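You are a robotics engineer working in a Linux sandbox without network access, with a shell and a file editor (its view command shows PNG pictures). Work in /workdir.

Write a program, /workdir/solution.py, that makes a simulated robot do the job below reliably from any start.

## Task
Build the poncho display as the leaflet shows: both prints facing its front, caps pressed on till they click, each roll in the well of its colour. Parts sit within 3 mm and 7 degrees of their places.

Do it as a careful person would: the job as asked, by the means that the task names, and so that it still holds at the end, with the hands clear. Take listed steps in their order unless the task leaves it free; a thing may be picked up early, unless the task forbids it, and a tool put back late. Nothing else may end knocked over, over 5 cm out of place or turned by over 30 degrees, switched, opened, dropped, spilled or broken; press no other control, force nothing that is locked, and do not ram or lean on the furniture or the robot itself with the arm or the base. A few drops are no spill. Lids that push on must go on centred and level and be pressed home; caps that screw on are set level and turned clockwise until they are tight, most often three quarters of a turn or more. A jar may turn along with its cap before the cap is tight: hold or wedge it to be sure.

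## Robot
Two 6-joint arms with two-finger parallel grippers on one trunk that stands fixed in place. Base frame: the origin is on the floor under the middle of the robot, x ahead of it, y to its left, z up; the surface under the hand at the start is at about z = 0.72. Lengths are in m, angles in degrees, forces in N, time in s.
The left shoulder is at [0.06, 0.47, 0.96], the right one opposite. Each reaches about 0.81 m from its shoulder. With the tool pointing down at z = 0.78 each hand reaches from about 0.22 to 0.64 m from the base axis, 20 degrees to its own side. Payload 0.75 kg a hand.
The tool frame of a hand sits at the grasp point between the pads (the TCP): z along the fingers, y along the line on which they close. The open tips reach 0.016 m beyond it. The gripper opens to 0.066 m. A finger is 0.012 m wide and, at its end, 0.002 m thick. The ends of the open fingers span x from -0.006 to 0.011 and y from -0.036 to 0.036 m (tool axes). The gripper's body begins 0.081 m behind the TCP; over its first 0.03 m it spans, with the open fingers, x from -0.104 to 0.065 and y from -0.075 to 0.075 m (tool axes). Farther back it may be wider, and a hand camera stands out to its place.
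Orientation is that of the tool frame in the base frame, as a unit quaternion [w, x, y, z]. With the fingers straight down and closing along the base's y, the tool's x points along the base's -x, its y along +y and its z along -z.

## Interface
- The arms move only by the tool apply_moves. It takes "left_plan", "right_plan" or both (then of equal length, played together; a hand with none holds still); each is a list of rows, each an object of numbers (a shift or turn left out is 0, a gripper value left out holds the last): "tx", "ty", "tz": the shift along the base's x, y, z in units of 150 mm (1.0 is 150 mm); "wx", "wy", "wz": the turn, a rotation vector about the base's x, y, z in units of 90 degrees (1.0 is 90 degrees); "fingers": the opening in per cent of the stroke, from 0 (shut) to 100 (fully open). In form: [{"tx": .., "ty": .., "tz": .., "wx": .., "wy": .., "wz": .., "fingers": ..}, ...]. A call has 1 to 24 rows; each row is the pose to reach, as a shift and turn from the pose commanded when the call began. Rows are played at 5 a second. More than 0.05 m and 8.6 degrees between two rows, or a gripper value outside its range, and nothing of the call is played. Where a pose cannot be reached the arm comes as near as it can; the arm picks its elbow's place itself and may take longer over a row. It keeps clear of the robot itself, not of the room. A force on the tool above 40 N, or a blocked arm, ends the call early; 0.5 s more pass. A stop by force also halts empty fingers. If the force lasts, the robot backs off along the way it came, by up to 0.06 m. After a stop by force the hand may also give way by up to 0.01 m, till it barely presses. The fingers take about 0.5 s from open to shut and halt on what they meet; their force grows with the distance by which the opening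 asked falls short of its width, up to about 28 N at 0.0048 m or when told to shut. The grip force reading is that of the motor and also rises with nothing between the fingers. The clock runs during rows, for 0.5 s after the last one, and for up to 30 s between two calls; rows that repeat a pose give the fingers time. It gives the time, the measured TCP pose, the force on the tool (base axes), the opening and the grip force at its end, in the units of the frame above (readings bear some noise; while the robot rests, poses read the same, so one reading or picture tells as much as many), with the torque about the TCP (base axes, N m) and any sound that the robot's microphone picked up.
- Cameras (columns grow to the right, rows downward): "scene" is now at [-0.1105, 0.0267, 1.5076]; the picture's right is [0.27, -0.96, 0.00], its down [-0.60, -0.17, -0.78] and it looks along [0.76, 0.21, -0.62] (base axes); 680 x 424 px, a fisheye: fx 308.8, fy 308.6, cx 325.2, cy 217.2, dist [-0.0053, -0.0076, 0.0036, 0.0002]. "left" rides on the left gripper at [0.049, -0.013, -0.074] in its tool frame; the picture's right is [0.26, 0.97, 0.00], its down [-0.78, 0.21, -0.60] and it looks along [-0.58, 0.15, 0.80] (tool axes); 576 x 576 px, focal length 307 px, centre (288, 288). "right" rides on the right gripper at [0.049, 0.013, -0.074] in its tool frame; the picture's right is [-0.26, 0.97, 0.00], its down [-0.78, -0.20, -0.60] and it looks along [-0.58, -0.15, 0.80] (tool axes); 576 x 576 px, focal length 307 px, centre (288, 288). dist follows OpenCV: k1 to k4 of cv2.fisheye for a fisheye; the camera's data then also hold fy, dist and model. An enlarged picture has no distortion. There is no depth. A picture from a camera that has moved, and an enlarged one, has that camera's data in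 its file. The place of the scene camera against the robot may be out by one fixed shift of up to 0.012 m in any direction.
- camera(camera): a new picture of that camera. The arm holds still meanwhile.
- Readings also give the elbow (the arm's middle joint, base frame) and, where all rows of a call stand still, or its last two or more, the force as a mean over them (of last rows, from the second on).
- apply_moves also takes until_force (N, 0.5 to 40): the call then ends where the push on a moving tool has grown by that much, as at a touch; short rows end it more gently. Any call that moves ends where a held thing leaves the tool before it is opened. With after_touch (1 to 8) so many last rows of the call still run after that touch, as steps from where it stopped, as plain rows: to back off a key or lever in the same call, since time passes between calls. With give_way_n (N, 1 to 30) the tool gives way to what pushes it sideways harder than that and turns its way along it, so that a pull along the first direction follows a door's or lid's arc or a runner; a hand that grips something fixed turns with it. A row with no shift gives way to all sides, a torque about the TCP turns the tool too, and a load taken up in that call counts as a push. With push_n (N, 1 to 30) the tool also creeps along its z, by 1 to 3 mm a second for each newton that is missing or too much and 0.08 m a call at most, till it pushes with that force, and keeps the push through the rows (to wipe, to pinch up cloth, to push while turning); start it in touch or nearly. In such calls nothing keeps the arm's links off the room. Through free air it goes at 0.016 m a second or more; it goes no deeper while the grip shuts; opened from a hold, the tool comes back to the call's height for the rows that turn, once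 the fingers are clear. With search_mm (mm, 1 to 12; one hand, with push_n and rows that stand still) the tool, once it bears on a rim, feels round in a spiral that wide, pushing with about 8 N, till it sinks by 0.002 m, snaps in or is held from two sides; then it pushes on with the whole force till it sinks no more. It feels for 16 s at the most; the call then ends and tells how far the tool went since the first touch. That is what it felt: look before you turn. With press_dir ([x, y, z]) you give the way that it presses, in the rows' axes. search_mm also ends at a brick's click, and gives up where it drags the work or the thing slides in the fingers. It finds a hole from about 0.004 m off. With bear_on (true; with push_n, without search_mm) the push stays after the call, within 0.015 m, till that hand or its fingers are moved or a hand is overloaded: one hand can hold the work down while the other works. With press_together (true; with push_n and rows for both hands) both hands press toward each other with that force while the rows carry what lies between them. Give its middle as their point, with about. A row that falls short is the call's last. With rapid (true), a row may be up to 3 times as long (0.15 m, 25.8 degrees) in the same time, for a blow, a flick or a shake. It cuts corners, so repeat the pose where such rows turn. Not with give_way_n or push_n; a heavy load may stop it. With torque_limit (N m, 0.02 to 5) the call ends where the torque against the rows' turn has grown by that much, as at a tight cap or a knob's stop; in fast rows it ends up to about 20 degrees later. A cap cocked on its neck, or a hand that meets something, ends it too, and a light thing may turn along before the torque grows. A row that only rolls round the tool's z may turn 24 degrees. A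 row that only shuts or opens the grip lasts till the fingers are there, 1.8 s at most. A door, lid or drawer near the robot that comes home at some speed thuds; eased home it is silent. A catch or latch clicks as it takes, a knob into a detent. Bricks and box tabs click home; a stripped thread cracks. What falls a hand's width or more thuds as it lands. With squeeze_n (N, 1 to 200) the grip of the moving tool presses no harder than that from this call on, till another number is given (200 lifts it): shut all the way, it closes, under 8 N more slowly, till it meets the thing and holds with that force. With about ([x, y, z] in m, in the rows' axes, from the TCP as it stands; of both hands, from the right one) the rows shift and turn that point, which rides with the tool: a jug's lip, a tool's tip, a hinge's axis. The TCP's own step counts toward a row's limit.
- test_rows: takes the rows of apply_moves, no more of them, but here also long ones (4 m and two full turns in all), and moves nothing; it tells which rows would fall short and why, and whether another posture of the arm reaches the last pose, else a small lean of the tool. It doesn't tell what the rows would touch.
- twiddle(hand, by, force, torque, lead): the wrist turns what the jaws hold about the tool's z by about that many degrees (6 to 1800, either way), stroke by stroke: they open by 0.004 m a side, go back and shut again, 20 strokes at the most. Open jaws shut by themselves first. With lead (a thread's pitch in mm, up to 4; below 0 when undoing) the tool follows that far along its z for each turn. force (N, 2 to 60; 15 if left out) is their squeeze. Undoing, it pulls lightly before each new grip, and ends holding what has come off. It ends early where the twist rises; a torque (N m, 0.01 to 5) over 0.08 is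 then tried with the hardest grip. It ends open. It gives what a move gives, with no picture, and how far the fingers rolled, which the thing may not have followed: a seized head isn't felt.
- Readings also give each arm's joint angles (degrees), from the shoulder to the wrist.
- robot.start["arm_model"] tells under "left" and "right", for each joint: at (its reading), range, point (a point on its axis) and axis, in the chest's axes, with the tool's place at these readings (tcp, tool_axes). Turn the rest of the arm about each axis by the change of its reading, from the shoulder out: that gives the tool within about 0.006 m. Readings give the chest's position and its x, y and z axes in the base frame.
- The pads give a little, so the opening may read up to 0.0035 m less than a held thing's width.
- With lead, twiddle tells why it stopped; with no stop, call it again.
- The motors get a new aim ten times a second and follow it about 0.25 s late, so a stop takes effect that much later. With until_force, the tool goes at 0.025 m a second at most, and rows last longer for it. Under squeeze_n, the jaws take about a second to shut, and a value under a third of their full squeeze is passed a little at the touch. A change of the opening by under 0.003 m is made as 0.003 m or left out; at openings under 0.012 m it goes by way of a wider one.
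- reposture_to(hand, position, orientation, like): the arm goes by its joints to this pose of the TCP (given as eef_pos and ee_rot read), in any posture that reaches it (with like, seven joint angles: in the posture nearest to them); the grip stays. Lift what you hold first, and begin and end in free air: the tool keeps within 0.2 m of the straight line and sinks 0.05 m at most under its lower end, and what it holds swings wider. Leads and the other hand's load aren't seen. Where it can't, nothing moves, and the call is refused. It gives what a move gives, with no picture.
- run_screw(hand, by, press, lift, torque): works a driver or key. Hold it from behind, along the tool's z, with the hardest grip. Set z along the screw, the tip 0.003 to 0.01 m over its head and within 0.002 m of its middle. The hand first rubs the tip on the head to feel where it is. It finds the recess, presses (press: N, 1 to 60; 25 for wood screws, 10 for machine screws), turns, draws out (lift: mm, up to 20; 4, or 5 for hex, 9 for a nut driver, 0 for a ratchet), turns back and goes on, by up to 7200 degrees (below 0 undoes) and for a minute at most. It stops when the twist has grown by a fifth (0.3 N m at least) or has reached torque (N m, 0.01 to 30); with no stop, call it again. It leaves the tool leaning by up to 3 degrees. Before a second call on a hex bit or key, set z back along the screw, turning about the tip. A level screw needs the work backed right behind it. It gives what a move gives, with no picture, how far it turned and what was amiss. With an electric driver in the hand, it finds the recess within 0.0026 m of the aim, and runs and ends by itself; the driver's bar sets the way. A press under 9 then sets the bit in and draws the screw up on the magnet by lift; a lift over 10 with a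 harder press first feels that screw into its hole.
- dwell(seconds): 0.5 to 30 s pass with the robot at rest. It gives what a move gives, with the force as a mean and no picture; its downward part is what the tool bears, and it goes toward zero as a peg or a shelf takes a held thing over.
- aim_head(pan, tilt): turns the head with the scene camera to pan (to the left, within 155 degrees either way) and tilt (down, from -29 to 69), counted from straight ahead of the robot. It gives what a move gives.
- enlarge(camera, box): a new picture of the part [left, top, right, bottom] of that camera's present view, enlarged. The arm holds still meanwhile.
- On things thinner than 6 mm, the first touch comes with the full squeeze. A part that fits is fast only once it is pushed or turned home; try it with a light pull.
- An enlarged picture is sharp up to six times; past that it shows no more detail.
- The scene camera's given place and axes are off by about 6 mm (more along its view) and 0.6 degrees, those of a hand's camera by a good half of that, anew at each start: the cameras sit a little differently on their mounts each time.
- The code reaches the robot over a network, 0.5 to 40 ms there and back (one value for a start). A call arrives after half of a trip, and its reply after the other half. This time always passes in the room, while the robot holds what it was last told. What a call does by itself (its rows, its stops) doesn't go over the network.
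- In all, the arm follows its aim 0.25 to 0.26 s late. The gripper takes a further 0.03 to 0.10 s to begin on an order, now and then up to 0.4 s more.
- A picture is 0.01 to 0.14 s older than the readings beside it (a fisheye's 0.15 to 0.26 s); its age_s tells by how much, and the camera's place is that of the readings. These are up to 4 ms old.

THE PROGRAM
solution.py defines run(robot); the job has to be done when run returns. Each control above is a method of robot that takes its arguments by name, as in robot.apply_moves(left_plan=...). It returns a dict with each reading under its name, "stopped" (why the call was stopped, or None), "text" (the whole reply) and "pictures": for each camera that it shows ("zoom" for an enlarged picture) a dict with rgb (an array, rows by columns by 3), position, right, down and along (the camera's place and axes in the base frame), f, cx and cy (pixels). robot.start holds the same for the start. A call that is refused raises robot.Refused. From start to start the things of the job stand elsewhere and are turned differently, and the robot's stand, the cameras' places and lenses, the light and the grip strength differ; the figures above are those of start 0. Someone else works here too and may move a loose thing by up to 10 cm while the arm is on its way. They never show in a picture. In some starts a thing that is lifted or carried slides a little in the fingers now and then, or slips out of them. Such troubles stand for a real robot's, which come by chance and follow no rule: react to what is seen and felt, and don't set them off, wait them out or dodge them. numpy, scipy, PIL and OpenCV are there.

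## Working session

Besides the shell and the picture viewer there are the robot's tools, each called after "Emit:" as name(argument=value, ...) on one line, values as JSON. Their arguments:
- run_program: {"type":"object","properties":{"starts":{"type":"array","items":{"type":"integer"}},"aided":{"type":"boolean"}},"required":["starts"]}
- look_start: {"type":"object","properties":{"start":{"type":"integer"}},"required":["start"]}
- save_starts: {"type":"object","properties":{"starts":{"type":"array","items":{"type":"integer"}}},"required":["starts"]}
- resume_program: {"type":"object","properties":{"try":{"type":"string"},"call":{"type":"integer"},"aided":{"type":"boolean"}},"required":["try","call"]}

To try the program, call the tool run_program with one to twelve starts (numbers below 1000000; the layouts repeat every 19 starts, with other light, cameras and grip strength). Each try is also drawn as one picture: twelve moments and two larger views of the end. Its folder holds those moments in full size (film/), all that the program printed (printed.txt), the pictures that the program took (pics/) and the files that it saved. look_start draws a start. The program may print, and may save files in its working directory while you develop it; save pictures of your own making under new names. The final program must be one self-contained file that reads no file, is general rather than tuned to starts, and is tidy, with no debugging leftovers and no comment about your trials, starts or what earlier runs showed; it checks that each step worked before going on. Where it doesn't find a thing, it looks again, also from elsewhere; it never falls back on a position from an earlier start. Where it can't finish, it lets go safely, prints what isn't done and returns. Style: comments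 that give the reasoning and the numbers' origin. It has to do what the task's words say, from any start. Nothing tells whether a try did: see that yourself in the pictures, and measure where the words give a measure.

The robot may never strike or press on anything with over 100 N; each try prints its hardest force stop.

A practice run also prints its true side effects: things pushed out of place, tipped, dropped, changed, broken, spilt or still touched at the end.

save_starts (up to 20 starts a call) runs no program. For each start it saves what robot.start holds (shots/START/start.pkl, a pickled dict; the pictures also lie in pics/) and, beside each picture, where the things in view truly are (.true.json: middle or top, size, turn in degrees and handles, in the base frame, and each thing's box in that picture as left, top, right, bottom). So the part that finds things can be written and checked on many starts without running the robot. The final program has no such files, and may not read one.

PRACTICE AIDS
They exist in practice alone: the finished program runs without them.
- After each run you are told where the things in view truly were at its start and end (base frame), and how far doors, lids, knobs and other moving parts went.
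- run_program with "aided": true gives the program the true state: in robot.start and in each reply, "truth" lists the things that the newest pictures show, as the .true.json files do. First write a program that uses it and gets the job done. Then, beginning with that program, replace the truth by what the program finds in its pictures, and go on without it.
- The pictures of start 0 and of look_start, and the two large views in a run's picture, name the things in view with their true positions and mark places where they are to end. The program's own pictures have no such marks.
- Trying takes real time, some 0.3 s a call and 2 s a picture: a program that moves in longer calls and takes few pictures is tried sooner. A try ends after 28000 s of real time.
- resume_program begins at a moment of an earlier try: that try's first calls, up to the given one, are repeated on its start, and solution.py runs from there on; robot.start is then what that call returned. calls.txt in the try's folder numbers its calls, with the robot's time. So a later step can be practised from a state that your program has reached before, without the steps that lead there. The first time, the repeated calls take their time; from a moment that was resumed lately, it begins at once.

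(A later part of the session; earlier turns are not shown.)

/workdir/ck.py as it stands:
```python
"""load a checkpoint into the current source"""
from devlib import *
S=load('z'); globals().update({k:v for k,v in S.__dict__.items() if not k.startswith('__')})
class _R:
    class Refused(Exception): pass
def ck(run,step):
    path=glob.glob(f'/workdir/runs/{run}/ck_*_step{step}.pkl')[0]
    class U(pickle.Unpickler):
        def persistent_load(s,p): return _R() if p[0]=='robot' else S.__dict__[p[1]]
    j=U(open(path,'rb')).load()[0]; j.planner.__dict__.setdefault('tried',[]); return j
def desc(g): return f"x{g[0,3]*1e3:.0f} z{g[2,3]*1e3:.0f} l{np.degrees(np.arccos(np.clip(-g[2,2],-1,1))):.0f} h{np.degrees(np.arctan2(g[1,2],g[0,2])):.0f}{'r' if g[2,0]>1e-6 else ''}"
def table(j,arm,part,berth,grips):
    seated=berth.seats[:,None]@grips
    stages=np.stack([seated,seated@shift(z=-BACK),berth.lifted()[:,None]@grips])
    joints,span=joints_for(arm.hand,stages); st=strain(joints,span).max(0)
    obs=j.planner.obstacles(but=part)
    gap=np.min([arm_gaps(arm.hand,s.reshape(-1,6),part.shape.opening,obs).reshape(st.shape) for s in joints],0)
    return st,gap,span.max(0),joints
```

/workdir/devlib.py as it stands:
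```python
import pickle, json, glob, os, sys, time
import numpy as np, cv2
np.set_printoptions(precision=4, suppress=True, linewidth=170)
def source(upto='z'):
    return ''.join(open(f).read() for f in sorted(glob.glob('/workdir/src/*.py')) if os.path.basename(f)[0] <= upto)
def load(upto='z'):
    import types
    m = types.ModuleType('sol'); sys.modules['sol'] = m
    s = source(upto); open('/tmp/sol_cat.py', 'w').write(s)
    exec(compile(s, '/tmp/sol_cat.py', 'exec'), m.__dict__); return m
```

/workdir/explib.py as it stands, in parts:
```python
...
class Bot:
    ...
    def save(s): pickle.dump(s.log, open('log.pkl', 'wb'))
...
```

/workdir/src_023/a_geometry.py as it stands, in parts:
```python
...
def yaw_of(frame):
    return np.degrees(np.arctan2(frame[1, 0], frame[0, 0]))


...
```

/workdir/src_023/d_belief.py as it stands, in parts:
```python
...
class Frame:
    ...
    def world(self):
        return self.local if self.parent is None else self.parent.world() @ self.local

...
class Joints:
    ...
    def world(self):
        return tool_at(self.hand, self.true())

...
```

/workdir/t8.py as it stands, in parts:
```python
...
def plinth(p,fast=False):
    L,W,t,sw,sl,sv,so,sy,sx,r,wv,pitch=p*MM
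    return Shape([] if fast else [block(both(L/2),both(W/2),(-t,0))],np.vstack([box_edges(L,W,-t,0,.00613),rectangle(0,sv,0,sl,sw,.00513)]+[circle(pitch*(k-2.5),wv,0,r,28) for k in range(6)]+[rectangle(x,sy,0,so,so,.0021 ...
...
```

View /workdir/pics/m.png

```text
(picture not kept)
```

```bash
cd /workdir; sed -n 110,372p src/h_handling.py
```

```text
                if tells(found, part) and found.share < 0.8 * part.shape.sure and self.sight(part) < 0:
                    part.lose()
        for part in things:
            if not part.known:
                for arm in scene.arms:
                    self.park(arm)
                # It may only have been hidden, or have been pushed a little.
                part.put(part.world(), in_axes_of(part.world(), NUDGED + WOBBLED))
                if self.sight(part) < 12:
                    scene.find_anyhow(part, scene.overview(TABLE, leeway=0.7))

    def viewpoints(self, arm, aim):
        """Postures, well clear of everything, in which a hand's camera looks down at a point."""
        turns = np.array([attitude(-SIDE[arm.hand] * heading, lean, rolled) for heading in range(-40, 141, 20)
                          for lean in (-15, 5, 25, 45, 65) for rolled in (False, True)])
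        eyes = turns @ arm.eye.local
        # The aim lies a little above the picture's middle, where the fingers don't hide it.
        sights = unit(eyes[:, :3, 2] - 0.25 * eyes[:, :3, 1])
        tools = np.vstack([shift(*(aim - away * sights - eyes[:, :3, 3]).T) @ turns for away in (0.24, 0.31)])
        joints, span = joints_for(arm.hand, tools)
        joints = joints[(strain(joints, span) < 1.5) & (np.tile(sights[:, 2], 2) < -0.55) & (tools[:, 2, 3] > 0.9)]
        # Before it is calibrated, a tool may be 3 cm from where it is believed to be.
        obstacles = [(solid, bonus - 0.02) for solid, bonus in self.planner.obstacles()]
        return joints[arm_gaps(arm.hand, joints, STROKE, obstacles) > 0.009]

    def require(self, part):
        """Where the head has not found a part, the hands look behind whatever may hide it."""
        scene = self.scene
        aims = [(arm, (scene.board.world()[0, 3] + ahead, aside * SIDE[arm.hand], BOARD_TOP + 0.03))
                for ahead, aside, arm in itertools.product((0.08, -0.12), (0.06, 0.28), scene.arms)]
        for arm, aim in sorted(aims, key=lambda entry: np.linalg.norm(entry[1] - part.world()[:3, 3])):
            if not part.known and len(joints := self.viewpoints(arm, aim)):
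                self.travel(arm, joints[(tool_at(arm.hand, joints) @ arm.eye.local)[:, 2, 3].argmax()])
                scene.find_anyhow(part, scene.overview(TABLE, arm, leeway=0.7), arm)
        if not part.known:
            raise Trouble(f'the {part.name} is nowhere to be seen')

    def calibrate(self, arm):
        """Learns an arm's joint offsets from four views of the plinth, in postures far apart."""
        scene, plinth, seen = self.scene, self.scene.plinth, []
        self.require(plinth)
        joints = self.viewpoints(arm, plinth.world()[:3, 3] + (0, 0.05 * SIDE[arm.hand], 0))
        for _ in range(min(7, len(joints))):
            novelty = np.min([np.linalg.norm(np.minimum(np.abs(joints - other), 1.0), axis=1) for other in seen]
                             or [np.zeros(len(joints))], 0)
            best = np.argmax(novelty - 0.25 * np.abs(joints - arm.joints.true()).max(1))
            self.travel(arm, joints[best])
            # Had the plinth been moved meanwhile, that would pass for an error of the arm.
            view = scene.view(plinth.corners(), arm)
            self.check(plinth, doubt=0.01 * NUDGED)
            if scene.observe(view, plinth) > 0:
                seen.append(joints[best])
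            if len(seen) == 4:
                return
            joints = np.delete(joints, best, 0)
        if len(seen) < 3:
            raise Trouble(f'the {arm.hand} camera does not find the plinth')

    def locate(self, targets, views):
        """Measures the plinth, or parts that sit in it; the head decides where close views fail."""
        plinth = self.scene.plinth
        evidence = [self.sight(target, views, 0.05 * NUDGED if target is plinth else WOBBLED) for target in targets]
        if min(evidence, default=1) <= 0:
            self.check(plinth)

    # Holding a part

    def take(self, arm, part, grip):
        """Looks at a part from close by, grips it and lifts it; False if it lies otherwise than planned."""
        shape, planned = part.shape, part.world() @ grip
        self.travel(arm, arm.joints_for(planned @ shift(z=-BACK)), shape.opening)
        views = self.views_of(arm, part.corners())
        self.check(part, views, NUDGED + WOBBLED)
        self.scene.pick_twin(views, part)
        target, resting = part.world() @ grip, part.world()
        distance, angle = apart(planned, target)
        if distance > 0.008 or angle > 6 * DEG:
            return False
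        arm.glide([target @ shift(z=-0.6 * BACK), target])
        self.shut_on(arm, part, resting)
        self.lift(part)
        return True

    def shut_on(self, arm, part, frame):
        """Grips a part, which from then on rides on the tool, centred between the jaws."""
        arm.grip(0)
        # The pads give by up to 3.5 mm.
        if not -0.0035 < arm.width - part.shape.width < 0.003:
            part.lose()
            raise Trouble(f'the jaws shut to {arm.width / MM:.0f} mm on the {part.name}')
        local = inverse(arm.tool.world()) @ frame
        if part.shape is POST:
            # The pads turn it square with them.
            local = local @ turn_z(wrapped(yaw_of(inverse(local) @ turn_z(90)), 90))
        middle = inverse(local)[:3, 3] * ((1, 0, 1) if part.shape in PLATES else (0, 0, 1))
        local = shift(y=-carry(local, middle[None])[0, 1]) @ local
        part.put(arm.tool.world() @ local, seen_from(local, GRIPPED), arm.tool)

    def move_part(self, part, frames, speed=0.3, free=True):
        self.holder(part).glide(frames @ inverse(part.local), speed, free=free)

    def lift(self, part, least=0.03):
        frame = part.world()
        rise = self.planner.origin(part, least).clear - frame[2, 3]
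        self.move_part(part, [shift(z=rise) @ frame], 0.25, free=False)

    def measure(self, part, targets=(), places=(), swing=10):
        """Measures a held part anew, and in the same views what it goes into; gives how far it has slid.

        It may have turned between the pads by up to swing degrees, and half as much again."""
        arm, local = self.holder(part), part.local
        if not holds(arm, part):
            part.lose()
            raise Trouble(f'the {part.name} has left the fingers')
        views = self.views_of(arm, np.vstack([part.corners(), *places]))
        slid = self.scene.slides(views, part, range(-swing, swing + 1, 10))
        guesses = [(AS_IT_IS, seen_from(local, CREPT))] + [(inverse(local) @ each, seen_from(each, SLID)) for each in slid]
        if self.scene.confirm(views, part, guesses, hasty=False) < 0:
            raise Trouble(f'the {part.name} is not in the fingers as it was')
        self.locate(targets, views)
        return np.abs(carry(part.local - local, part.shape.solids[0].corners)).max()

    def present(self, part):
        """Holds a part that may have slid where the head sees the most of it, and measures it there."""
        scene, arm = self.scene, self.holder(part)
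        self.lift(part, least=0.02)
        places = shift(*lattice((0.32, 0.42), np.array([0.05, 0.2]) * SIDE[arm.hand], (0.95, 1.03, 1.1)).T)
        tools = places[:, None] @ ALL_ROUND @ pose(arm.tool.world()[:3, :3], np.zeros(3))
        joints, span = joints_for(arm.hand, tools.reshape(-1, 4, 4))
        load = [solid.at(part.local) for solid in part.shape.solids]
        room = arm_gaps(arm.hand, joints, arm.width, self.planner.obstacles(but=part), load)
        joints, wide, shown = joints[(strain(joints, span) < 3) & (room > 0.025)], scene.view(TABLE), []
        with scene.belief.supposing():
            for arm.joints.reading in joints - arm.joints.offset:
                shown.append(scene.in_sight(wide, part))
        if shown:
            # The lower it is held, the less harm a fall would do.
            costs = 0.1 * np.abs(joints - arm.joints.true()).max(1) + tool_at(arm.hand, joints)[:, 2, 3]
            self.travel(arm, joints[np.argmax(np.divide(shown, max(shown) + 1) - costs)])
        try:
            self.measure(part, swing=20)
        except Trouble:
            if not self.holder(part):
                raise
            self.measure(part, swing=180)

    def carry_to(self, part, berth):
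        """Carries a part to above the seat of a berth that suits its grip best; gives that seat or None."""
        arm, grip = self.holder(part), inverse(part.local)
        costs = self.planner.costs(arm, part, berth, grip[None])[:, 0]
        if np.isinf(costs.min(initial=np.inf)):
            return None
        self.travel(arm, arm.joints_for(berth.lifted()[costs.argmin()] @ grip))
        return berth.seats[costs.argmin()]

    def lower(self, part, seat):
        """Stands a held part down on the board or in a well."""
        plinth = self.scene.plinth
        self.measure(part, [plinth] if self.scene.over(plinth, 0)(seat[None, :3, 3]) else [], [seat[:3, 3]])
        self.move_part(part, [shift(z=0.008) @ seat, shift(z=-0.002) @ seat], 0.2, free=False)

    def let_go(self, part, seat, parent=None):
        """Opens the jaws, draws the hand back along the fingers and looks whether the part stays."""
        arm = self.holder(part)
        part.put(seat, in_axes_of(seat, IN_HOLE if parent else SET_DOWN), parent)
        arm.grip(part.shape.opening - part.shape.cramped * bool(parent))
        arm.glide([arm.tool.world() @ shift(z=-BACK)], free=False)
        views = self.views_of(arm, part.corners())
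        self.locate([parent] if parent else [], views)
        self.check(part, views, WOBBLED + 0.1 * NUDGED)
        self.scene.pick_twin(views, part)

    def put_down(self, part):
        """Frees a hand. The part is stood upright, or else laid down, from as low as the hand can get."""
        berths = self.planner.rests(part) + ([] if part.shape in PLATES else self.planner.beds(part))
        for height, berth in itertools.product((0, 0.008, 0.02), berths):
            seats = (shift(z=height) @ berth.seats[:, None] @ part.shape.spins).reshape(-1, 4, 4)
            seat = self.carry_to(part, Berth(seats, berth.clear + height, kind='rest'))
            if seat is not None:
                self.lower(part, seat)
                return self.let_go(part, shift(z=-height) @ seat)
        raise Trouble(f'there is no room to put down the {part.name}')

    def free_hands(self, but=()):
        for part in map(self.held_by, self.scene.arms):
            if part and part not in but:
                self.put_down(part)

    def make_room(self, part, goal):
        """Stands a roll aside that keeps the hands from a part; tells whether there was one."""
        if clearing := self.planner.clearing(part, goal):
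            roll, berth = clearing
            seat = self.bring(roll, berth)
            self.lower(roll, seat)
            self.let_go(roll, seat)
        return bool(clearing)

    def slide_grip(self, part, grip):
        """Moves the jaws along a plate that stands on its edge; ajar, they keep it from falling."""
        arm, frame = self.holder(part), part.world()
        arm.grip(part.shape.width + 0.005)
        arm.glide([frame @ grip], 0.35, free=False)
        self.shut_on(arm, part, frame)
        self.lift(part)

    def bring(self, part, goal):
        """Brings a part to above a goal by as many grips as that takes, and gives the seat to use."""
        self.free_hands(but=[part])
        self.require(part)
        if self.holder(part):
            self.present(part)
        for legs in range(8):
            leg = self.planner.leg(part, goal, self.holder(part))
            if leg.cost > AWKWARD + 5 and not self.holder(part) and self.make_room(part, goal):
                continue
            if np.isinf(leg.cost) and not legs and not self.holder(part):
                # From afar, and half hidden, it may only seem to lie out of reach.
                part.lose()
                self.require(part)
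                continue
            if np.isinf(leg.cost):
                raise Trouble(f'no hand can bring the {part.name} to its place')
            if not self.holder(part):
                self.planner.tried.append((leg.arm, part, leg.grip))
                if not self.take(leg.arm, part, leg.grip):
                    continue
                if self.measure(part) > 0.012:
                    # A roll's label tells from any side how far it has slid.
                    if part.shape is not ROLL:
                        self.present(part)
                    continue
            seat = self.carry_to(part, leg.berth)
            if seat is None:
                continue
            if leg.berth is goal:
                return seat
            self.lower(part, seat)
            if leg.berth.kind == 'shift':
                self.slide_grip(part, leg.next_grip)
                self.measure(part)
            else:
                self.let_go(part, seat)
        raise Trouble(f'no grip on the {part.name} serves')

    def back_out(self):
        """After a trouble: lifts what is still held, and draws empty hands out of tight places."""
        for arm in self.scene.arms:
            if part := self.held_by(arm):
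                with suppress(Trouble, self.scene.robot.Refused):
                    arm.grip(0)
                if not holds(arm, part):
                    part.lose()
            with suppress(Trouble, self.scene.robot.Refused):
                if self.held_by(arm):
                    self.lift(part, least=0)
                elif np.abs(arm.joints.true() - PARKED).max() > 8 * DEG:
                    arm.grip(arm.width + 0.012)
                    arm.glide([arm.tool.world() @ shift(z=-0.7 * BACK)], 0.3, free=False)

    # Moving the plinth

    def slide_plinth(self, goal):
        """Draws the plinth over the board with fingertips in its wells; it is too heavy to lift."""
```

```bash
cd /workdir; python3 - <<'E'
from PIL import Image, ImageDraw
r='runs/024_start232/pics/'
fs=[147,148,151,152,156,157,180,181,190,191,195,196]
S=450;W=Image.new('RGB',(S*4,S*3))
for k,f in enumerate(fs):
    im=Image.open(f'{r}{f}_zoom.png').convert('RGB'); im.thumbnail((S,S)); ImageDraw.Draw(im).text((3,3),str(f),fill=(255,255,0)); W.paste(im,(k%4*S,k//4*S))
W.save('pics/m.png')
E
sed -n '/def rests/,/def beds/p' src/g_plan.py; sed -n '/def origin/,/def /p' src/g_plan.py
```

```text
    def rests(self, part):
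        """Where a part can wait for another grip. A well keeps a post from falling over."""
        if part.shape is POST:
            top = self.scene.plinth.world()
            return [Berth(top @ shift(*well) @ ALL_ROUND, top[2, 3] + 0.015, kind='rest') for well in WELLS[1:5]]
        return self.spots(part, ALL_ROUND)

    def beds(self, part):
    def origin(self, part, least=0.03):
        """The berth that a part lies in now; it is lifted until it is clear of all around it."""
        frame, lifts = part.world(), np.arange(least, 0.2, 0.005)
        clear = gaps(shift(z=lifts) @ frame, part.shape.solids, self.obstacles(but=part)) > 0.011
        return Berth(frame @ part.shape.spins, frame[2, 3] + lifts[clear.argmax()], kind='rest')

    def plinth_places(self):
```

View /workdir/pics/m.png

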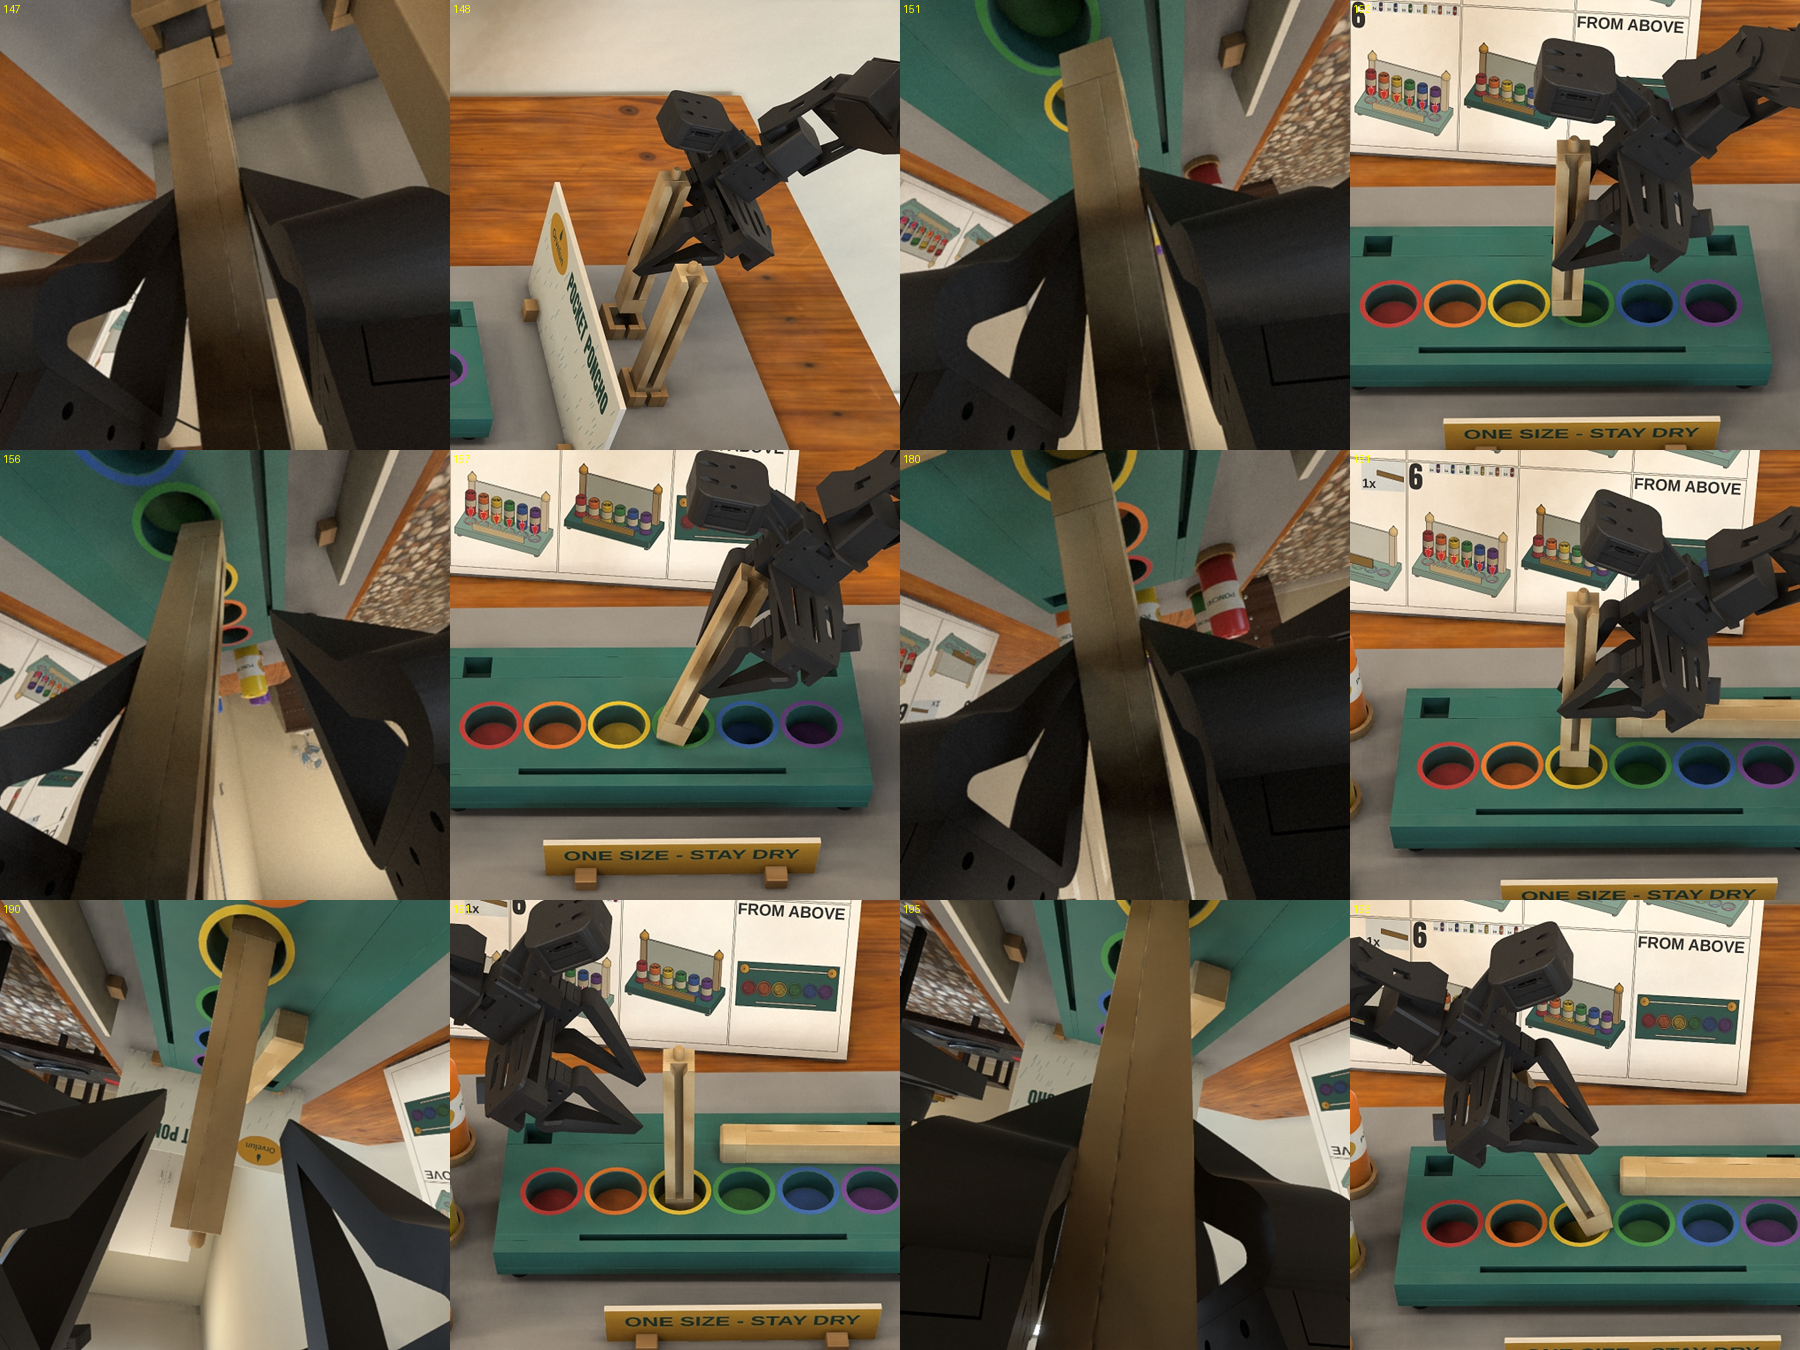

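```bash
cd /workdir; grep -n reposture runs/024_start249/calls.txt; ls runs/024_start249/film; python3 - <<'E'
from devlib import *
import ck as C
import glob,re
for run in ['023_start154','023_start158']:
    print(run)
    for s in range(4,21):
        try: j=C.ck(run,s)
        except Exception as e: print(s,'x'); continue
        P=j.scene.plinth.world(); B=j.scene.board.world(); rel=np.linalg.inv(B)@P
        print(s,(rel[:2,3]*1e3).round(1),round(float(C.yaw_of(rel)),1), (P[:2,3]*1e3).round(1))
E
grep STEP runs/023_start154/dev.txt; grep -E "LEG" runs/023_start154/dev.txt | tail -22 | cut -c1-150
```

```text
1:1 1.5 s reposture_to
2:2 3.0 s reposture_to
394:394 689.7 s reposture_to
395:395 690.5 s reposture_to
00_0s.png
01_34s.png
02_67s.png
03_115s.png
04_161s.png
05_203s.png
06_289s.png
07_363s.png
08_521s.png
09_726s.png
10_812s.png
11_954s.png
023_start154
4 [ 31.3 -58.3] -5.1 [460.8  40.6]
5 [-19.8 -25.5] 2.1 [427.1  -9.9]
6 [-19.3 -26. ] 2.0 [427.6  -9. ]
7 [-19.7 -25.9] 2.1 [427.6  -8.9]
8 [-19.5 -26.2] 2.1 [427.5  -9.2]
9 [-19.6 -26.2] 2.1 [427.4  -9. ]
10 [-19.6 -26.1] 2.1 [427.3  -9.2]
11 [-19.6 -26.3] 2.1 [427.2  -9.1]
12 [-19.6 -26.3] 2.1 [427.2  -9.1]
13 [-19.7 -26.3] 2.1 [427.3  -9.1]
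14 [-20.  -26.1] 2.1 [427.7  -9.7]
15 [-20.  -26.1] 2.0 [427.6  -9.6]
16 [-19.6 -26.2] 2.1 [427.5  -9. ]
17 [-19.5 -26.3] 2.1 [427.6  -8.9]
18 [-19.7 -25.9] 2.0 [427.2  -9.1]
19 [-19.7 -25.9] 2.0 [427.2  -9.1]
20 [-19.7 -26.1] 2.1 [427.5  -9. ]
023_start158
4 [ 27.1 -96. ] 14.4 [489.4  44.9]
5 [-13.5 -36.9] 0.3 [431.5   2.8]
6 [-13.5 -37.1] 0.2 [431.5   3.9]
7 [-13.7 -37. ] 0.2 [432.    4.7]
8 [-13.8 -36.8] 0.2 [431.5   4.2]
9 [-13.8 -36.8] 0.2 [431.5   4.3]
10 [-13.8 -36.8] 0.2 [431.4   4.3]
11 [-13.7 -37.3] 0.2 [431.7   4.5]
12 [-13.6 -37.1] 0.2 [431.6   4.6]
13 [-13.7 -37.4] 0.2 [431.7   4.4]
14 [-13.8 -37.5] 0.2 [431.3   4.4]
15 [-13.9 -37.2] 0.2 [431.1   4.1]
16 [-13.6 -37.2] 0.2 [430.9   4.5]
17 [-13.4 -37.5] 0.3 [431.2   4.5]
18 [-13.3 -37.6] 0.3 [431.    4.7]
19 [-13.3 -37.6] 0.3 [431.    4.7]
20 [-13.7 -37.1] 0.2 [430.5   4.2]
[  0     0s] STEP 1 survey []
[ 20     4s] STEP 2 read_wells []
[ 22     4s] STEP 3 calibrate ['left']
[ 37    49s] STEP 4 calibrate ['right']
[ 56    84s] STEP 5 place_plinth []
[125   163s] STEP 6 fit_post [1]
[151   214s] STEP 7 fit_post [0]
[175   261s] STEP 8 fit_sign []
[203   313s] STEP 9 fit_cap [1]
[242   376s] STEP 10 fit_cap [0]
[291   448s] STEP 11 fit_strip []
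[329   520s] STEP 12 place_plinth []
[330   520s] STEP 13 fit_roll [2]
[380   617s] STEP 14 fit_roll [1]
[424   710s] STEP 15 fit_roll [0]
[468   808s] STEP 16 fit_roll [3]
[493   858s] STEP 17 fit_roll [4]
[515   896s] STEP 18 fit_roll [5]
[537   934s] STEP 19 withdraw []
[540   942s] STEP 20 inspect []
[152   214s] LEG post cost 0.6 right home [x0 z130 lean25 head-90] 0.1s cpu
[176   261s] LEG sign cost 0.5 right home [x-22 z120 lean22 head0] 0.1s cpu
[204   313s] LEG cap cost 4.5 right home [x1 z22 lean40 head105] 0.5s cpu
[243   376s] LEG cap cost 0.9 right home [x-1 z20 lean10 head165] 0.1s cpu
[292   448s] LEG strip cost 7.5 right shift [x0 z33 lean0 head180] -> [x0 z33 lean44 head-0 rolled] 0.5s cpu
[312   487s] LEG strip cost 1.6 right home [x-0 z33 lean44 head-1 rolled] 0.1s cpu
[330   520s] LEG red roll cost 4.3 left rest [x0 z55 lean31 head45] -> [x0 z55 lean31 head0] 1.5s cpu
[330   520s] LEG orange roll cost 5.6 left rest [x0 z55 lean0 head0] -> [x0 z64 lean12 head0] 1.4s cpu
[330   520s] LEG yellow roll cost 5.5 left rest [x0 z55 lean0 head0] -> [x0 z55 lean0 head0] 1.6s cpu
[330   520s] LEG green roll cost 1.6 left home [x0 z64 lean49 head-90 rolled] 0.6s cpu
[330   520s] LEG blue roll cost 1.6 left home [x0 z64 lean31 head-135] 0.7s cpu
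[330   520s] LEG purple roll cost 0.2 left home [x0 z55 lean40 head-90] 0.7s cpu
[331   520s] LEG yellow roll cost 5.5 left rest [x0 z55 lean0 head0] -> [x0 z55 lean0 head0] 1.5s cpu
[341   546s] LEG yellow roll cost 5.5 left rest [x0 z81 lean1 head101 rolled] -> [x0 z87 lean31 head0 rolled] 1.0s cpu
[349   563s] LEG yellow roll cost 1.4 right home [x0 z64 lean40 head75 rolled] 0.6s cpu
[381   617s] LEG orange roll cost 6.4 left rest [x0 z55 lean0 head0] -> [x0 z55 lean22 head0] 1.4s cpu
[399   658s] LEG orange roll cost 2.4 right home [x0 z64 lean49 head-45] 0.7s cpu
[425   710s] LEG red roll cost 5.0 left rest [x0 z55 lean0 head0] -> [x0 z55 lean12 head0] 1.5s cpu
[444   753s] LEG red roll cost 0.9 right home [x0 z55 lean67 head-45] 0.8s cpu
[469   808s] LEG green roll cost 2.2 left home [x0 z64 lean40 head45] 0.6s cpu
[494   858s] LEG blue roll cost 2.2 left home [x0 z64 lean49 head-105] 0.6s cpu
[516   896s] LEG purple roll cost 0.5 left home [x0 z55 lean67 head-120] 0.6s cpu
```

```bash
cd /workdir; sed -n 378,412p runs/024_start249/calls.txt | awk '{printf "%s:%.0f%s ", $1,$2,substr($4,1,1)}'; echo; python3 - <<'E'
from PIL import Image, ImageDraw
import glob,os,json
r='runs/024_start249/'
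fs=sorted([f for f in glob.glob(r+'pics/*.png') if not os.path.basename(f).startswith('000')],key=lambda f:int(os.path.basename(f).split('_')[0]))
calls=[l.split() for l in open(r+'calls.txt')]
pc=[int(c[0]) for c in calls if c[3] in('enlarge','camera')]
print(len(fs),len(pc))
sel=[(c,f) for c,f in zip(pc,fs) if 378<=c<=412]
S=400;W=Image.new('RGB',(S*5,S*((len(sel)+4)//5)))
for k,(c,f) in enumerate(sel):
    im=Image.open(f).convert('RGB'); im.thumbnail((S,S)); ImageDraw.Draw(im).text((3,3),str(c),fill=(255,0,0)); W.paste(im,(k%5*S,k//5*S))
W.save('pics/m.png')
E
```

```text
378:654a 379:656a 380:656e 381:656e 382:662a 383:666a 384:669a 385:672a 386:672e 387:672e 388:675a 389:676a 390:678a 391:678e 392:678e 393:689a 394:690r 395:690r 396:691a 397:692a 398:692e 399:694a 400:694e 401:700a 402:700e 403:700e 404:708a 405:710a 406:710e 407:710e 408:717a 409:718a 410:719a 411:719e 412:719e 
222 222
```

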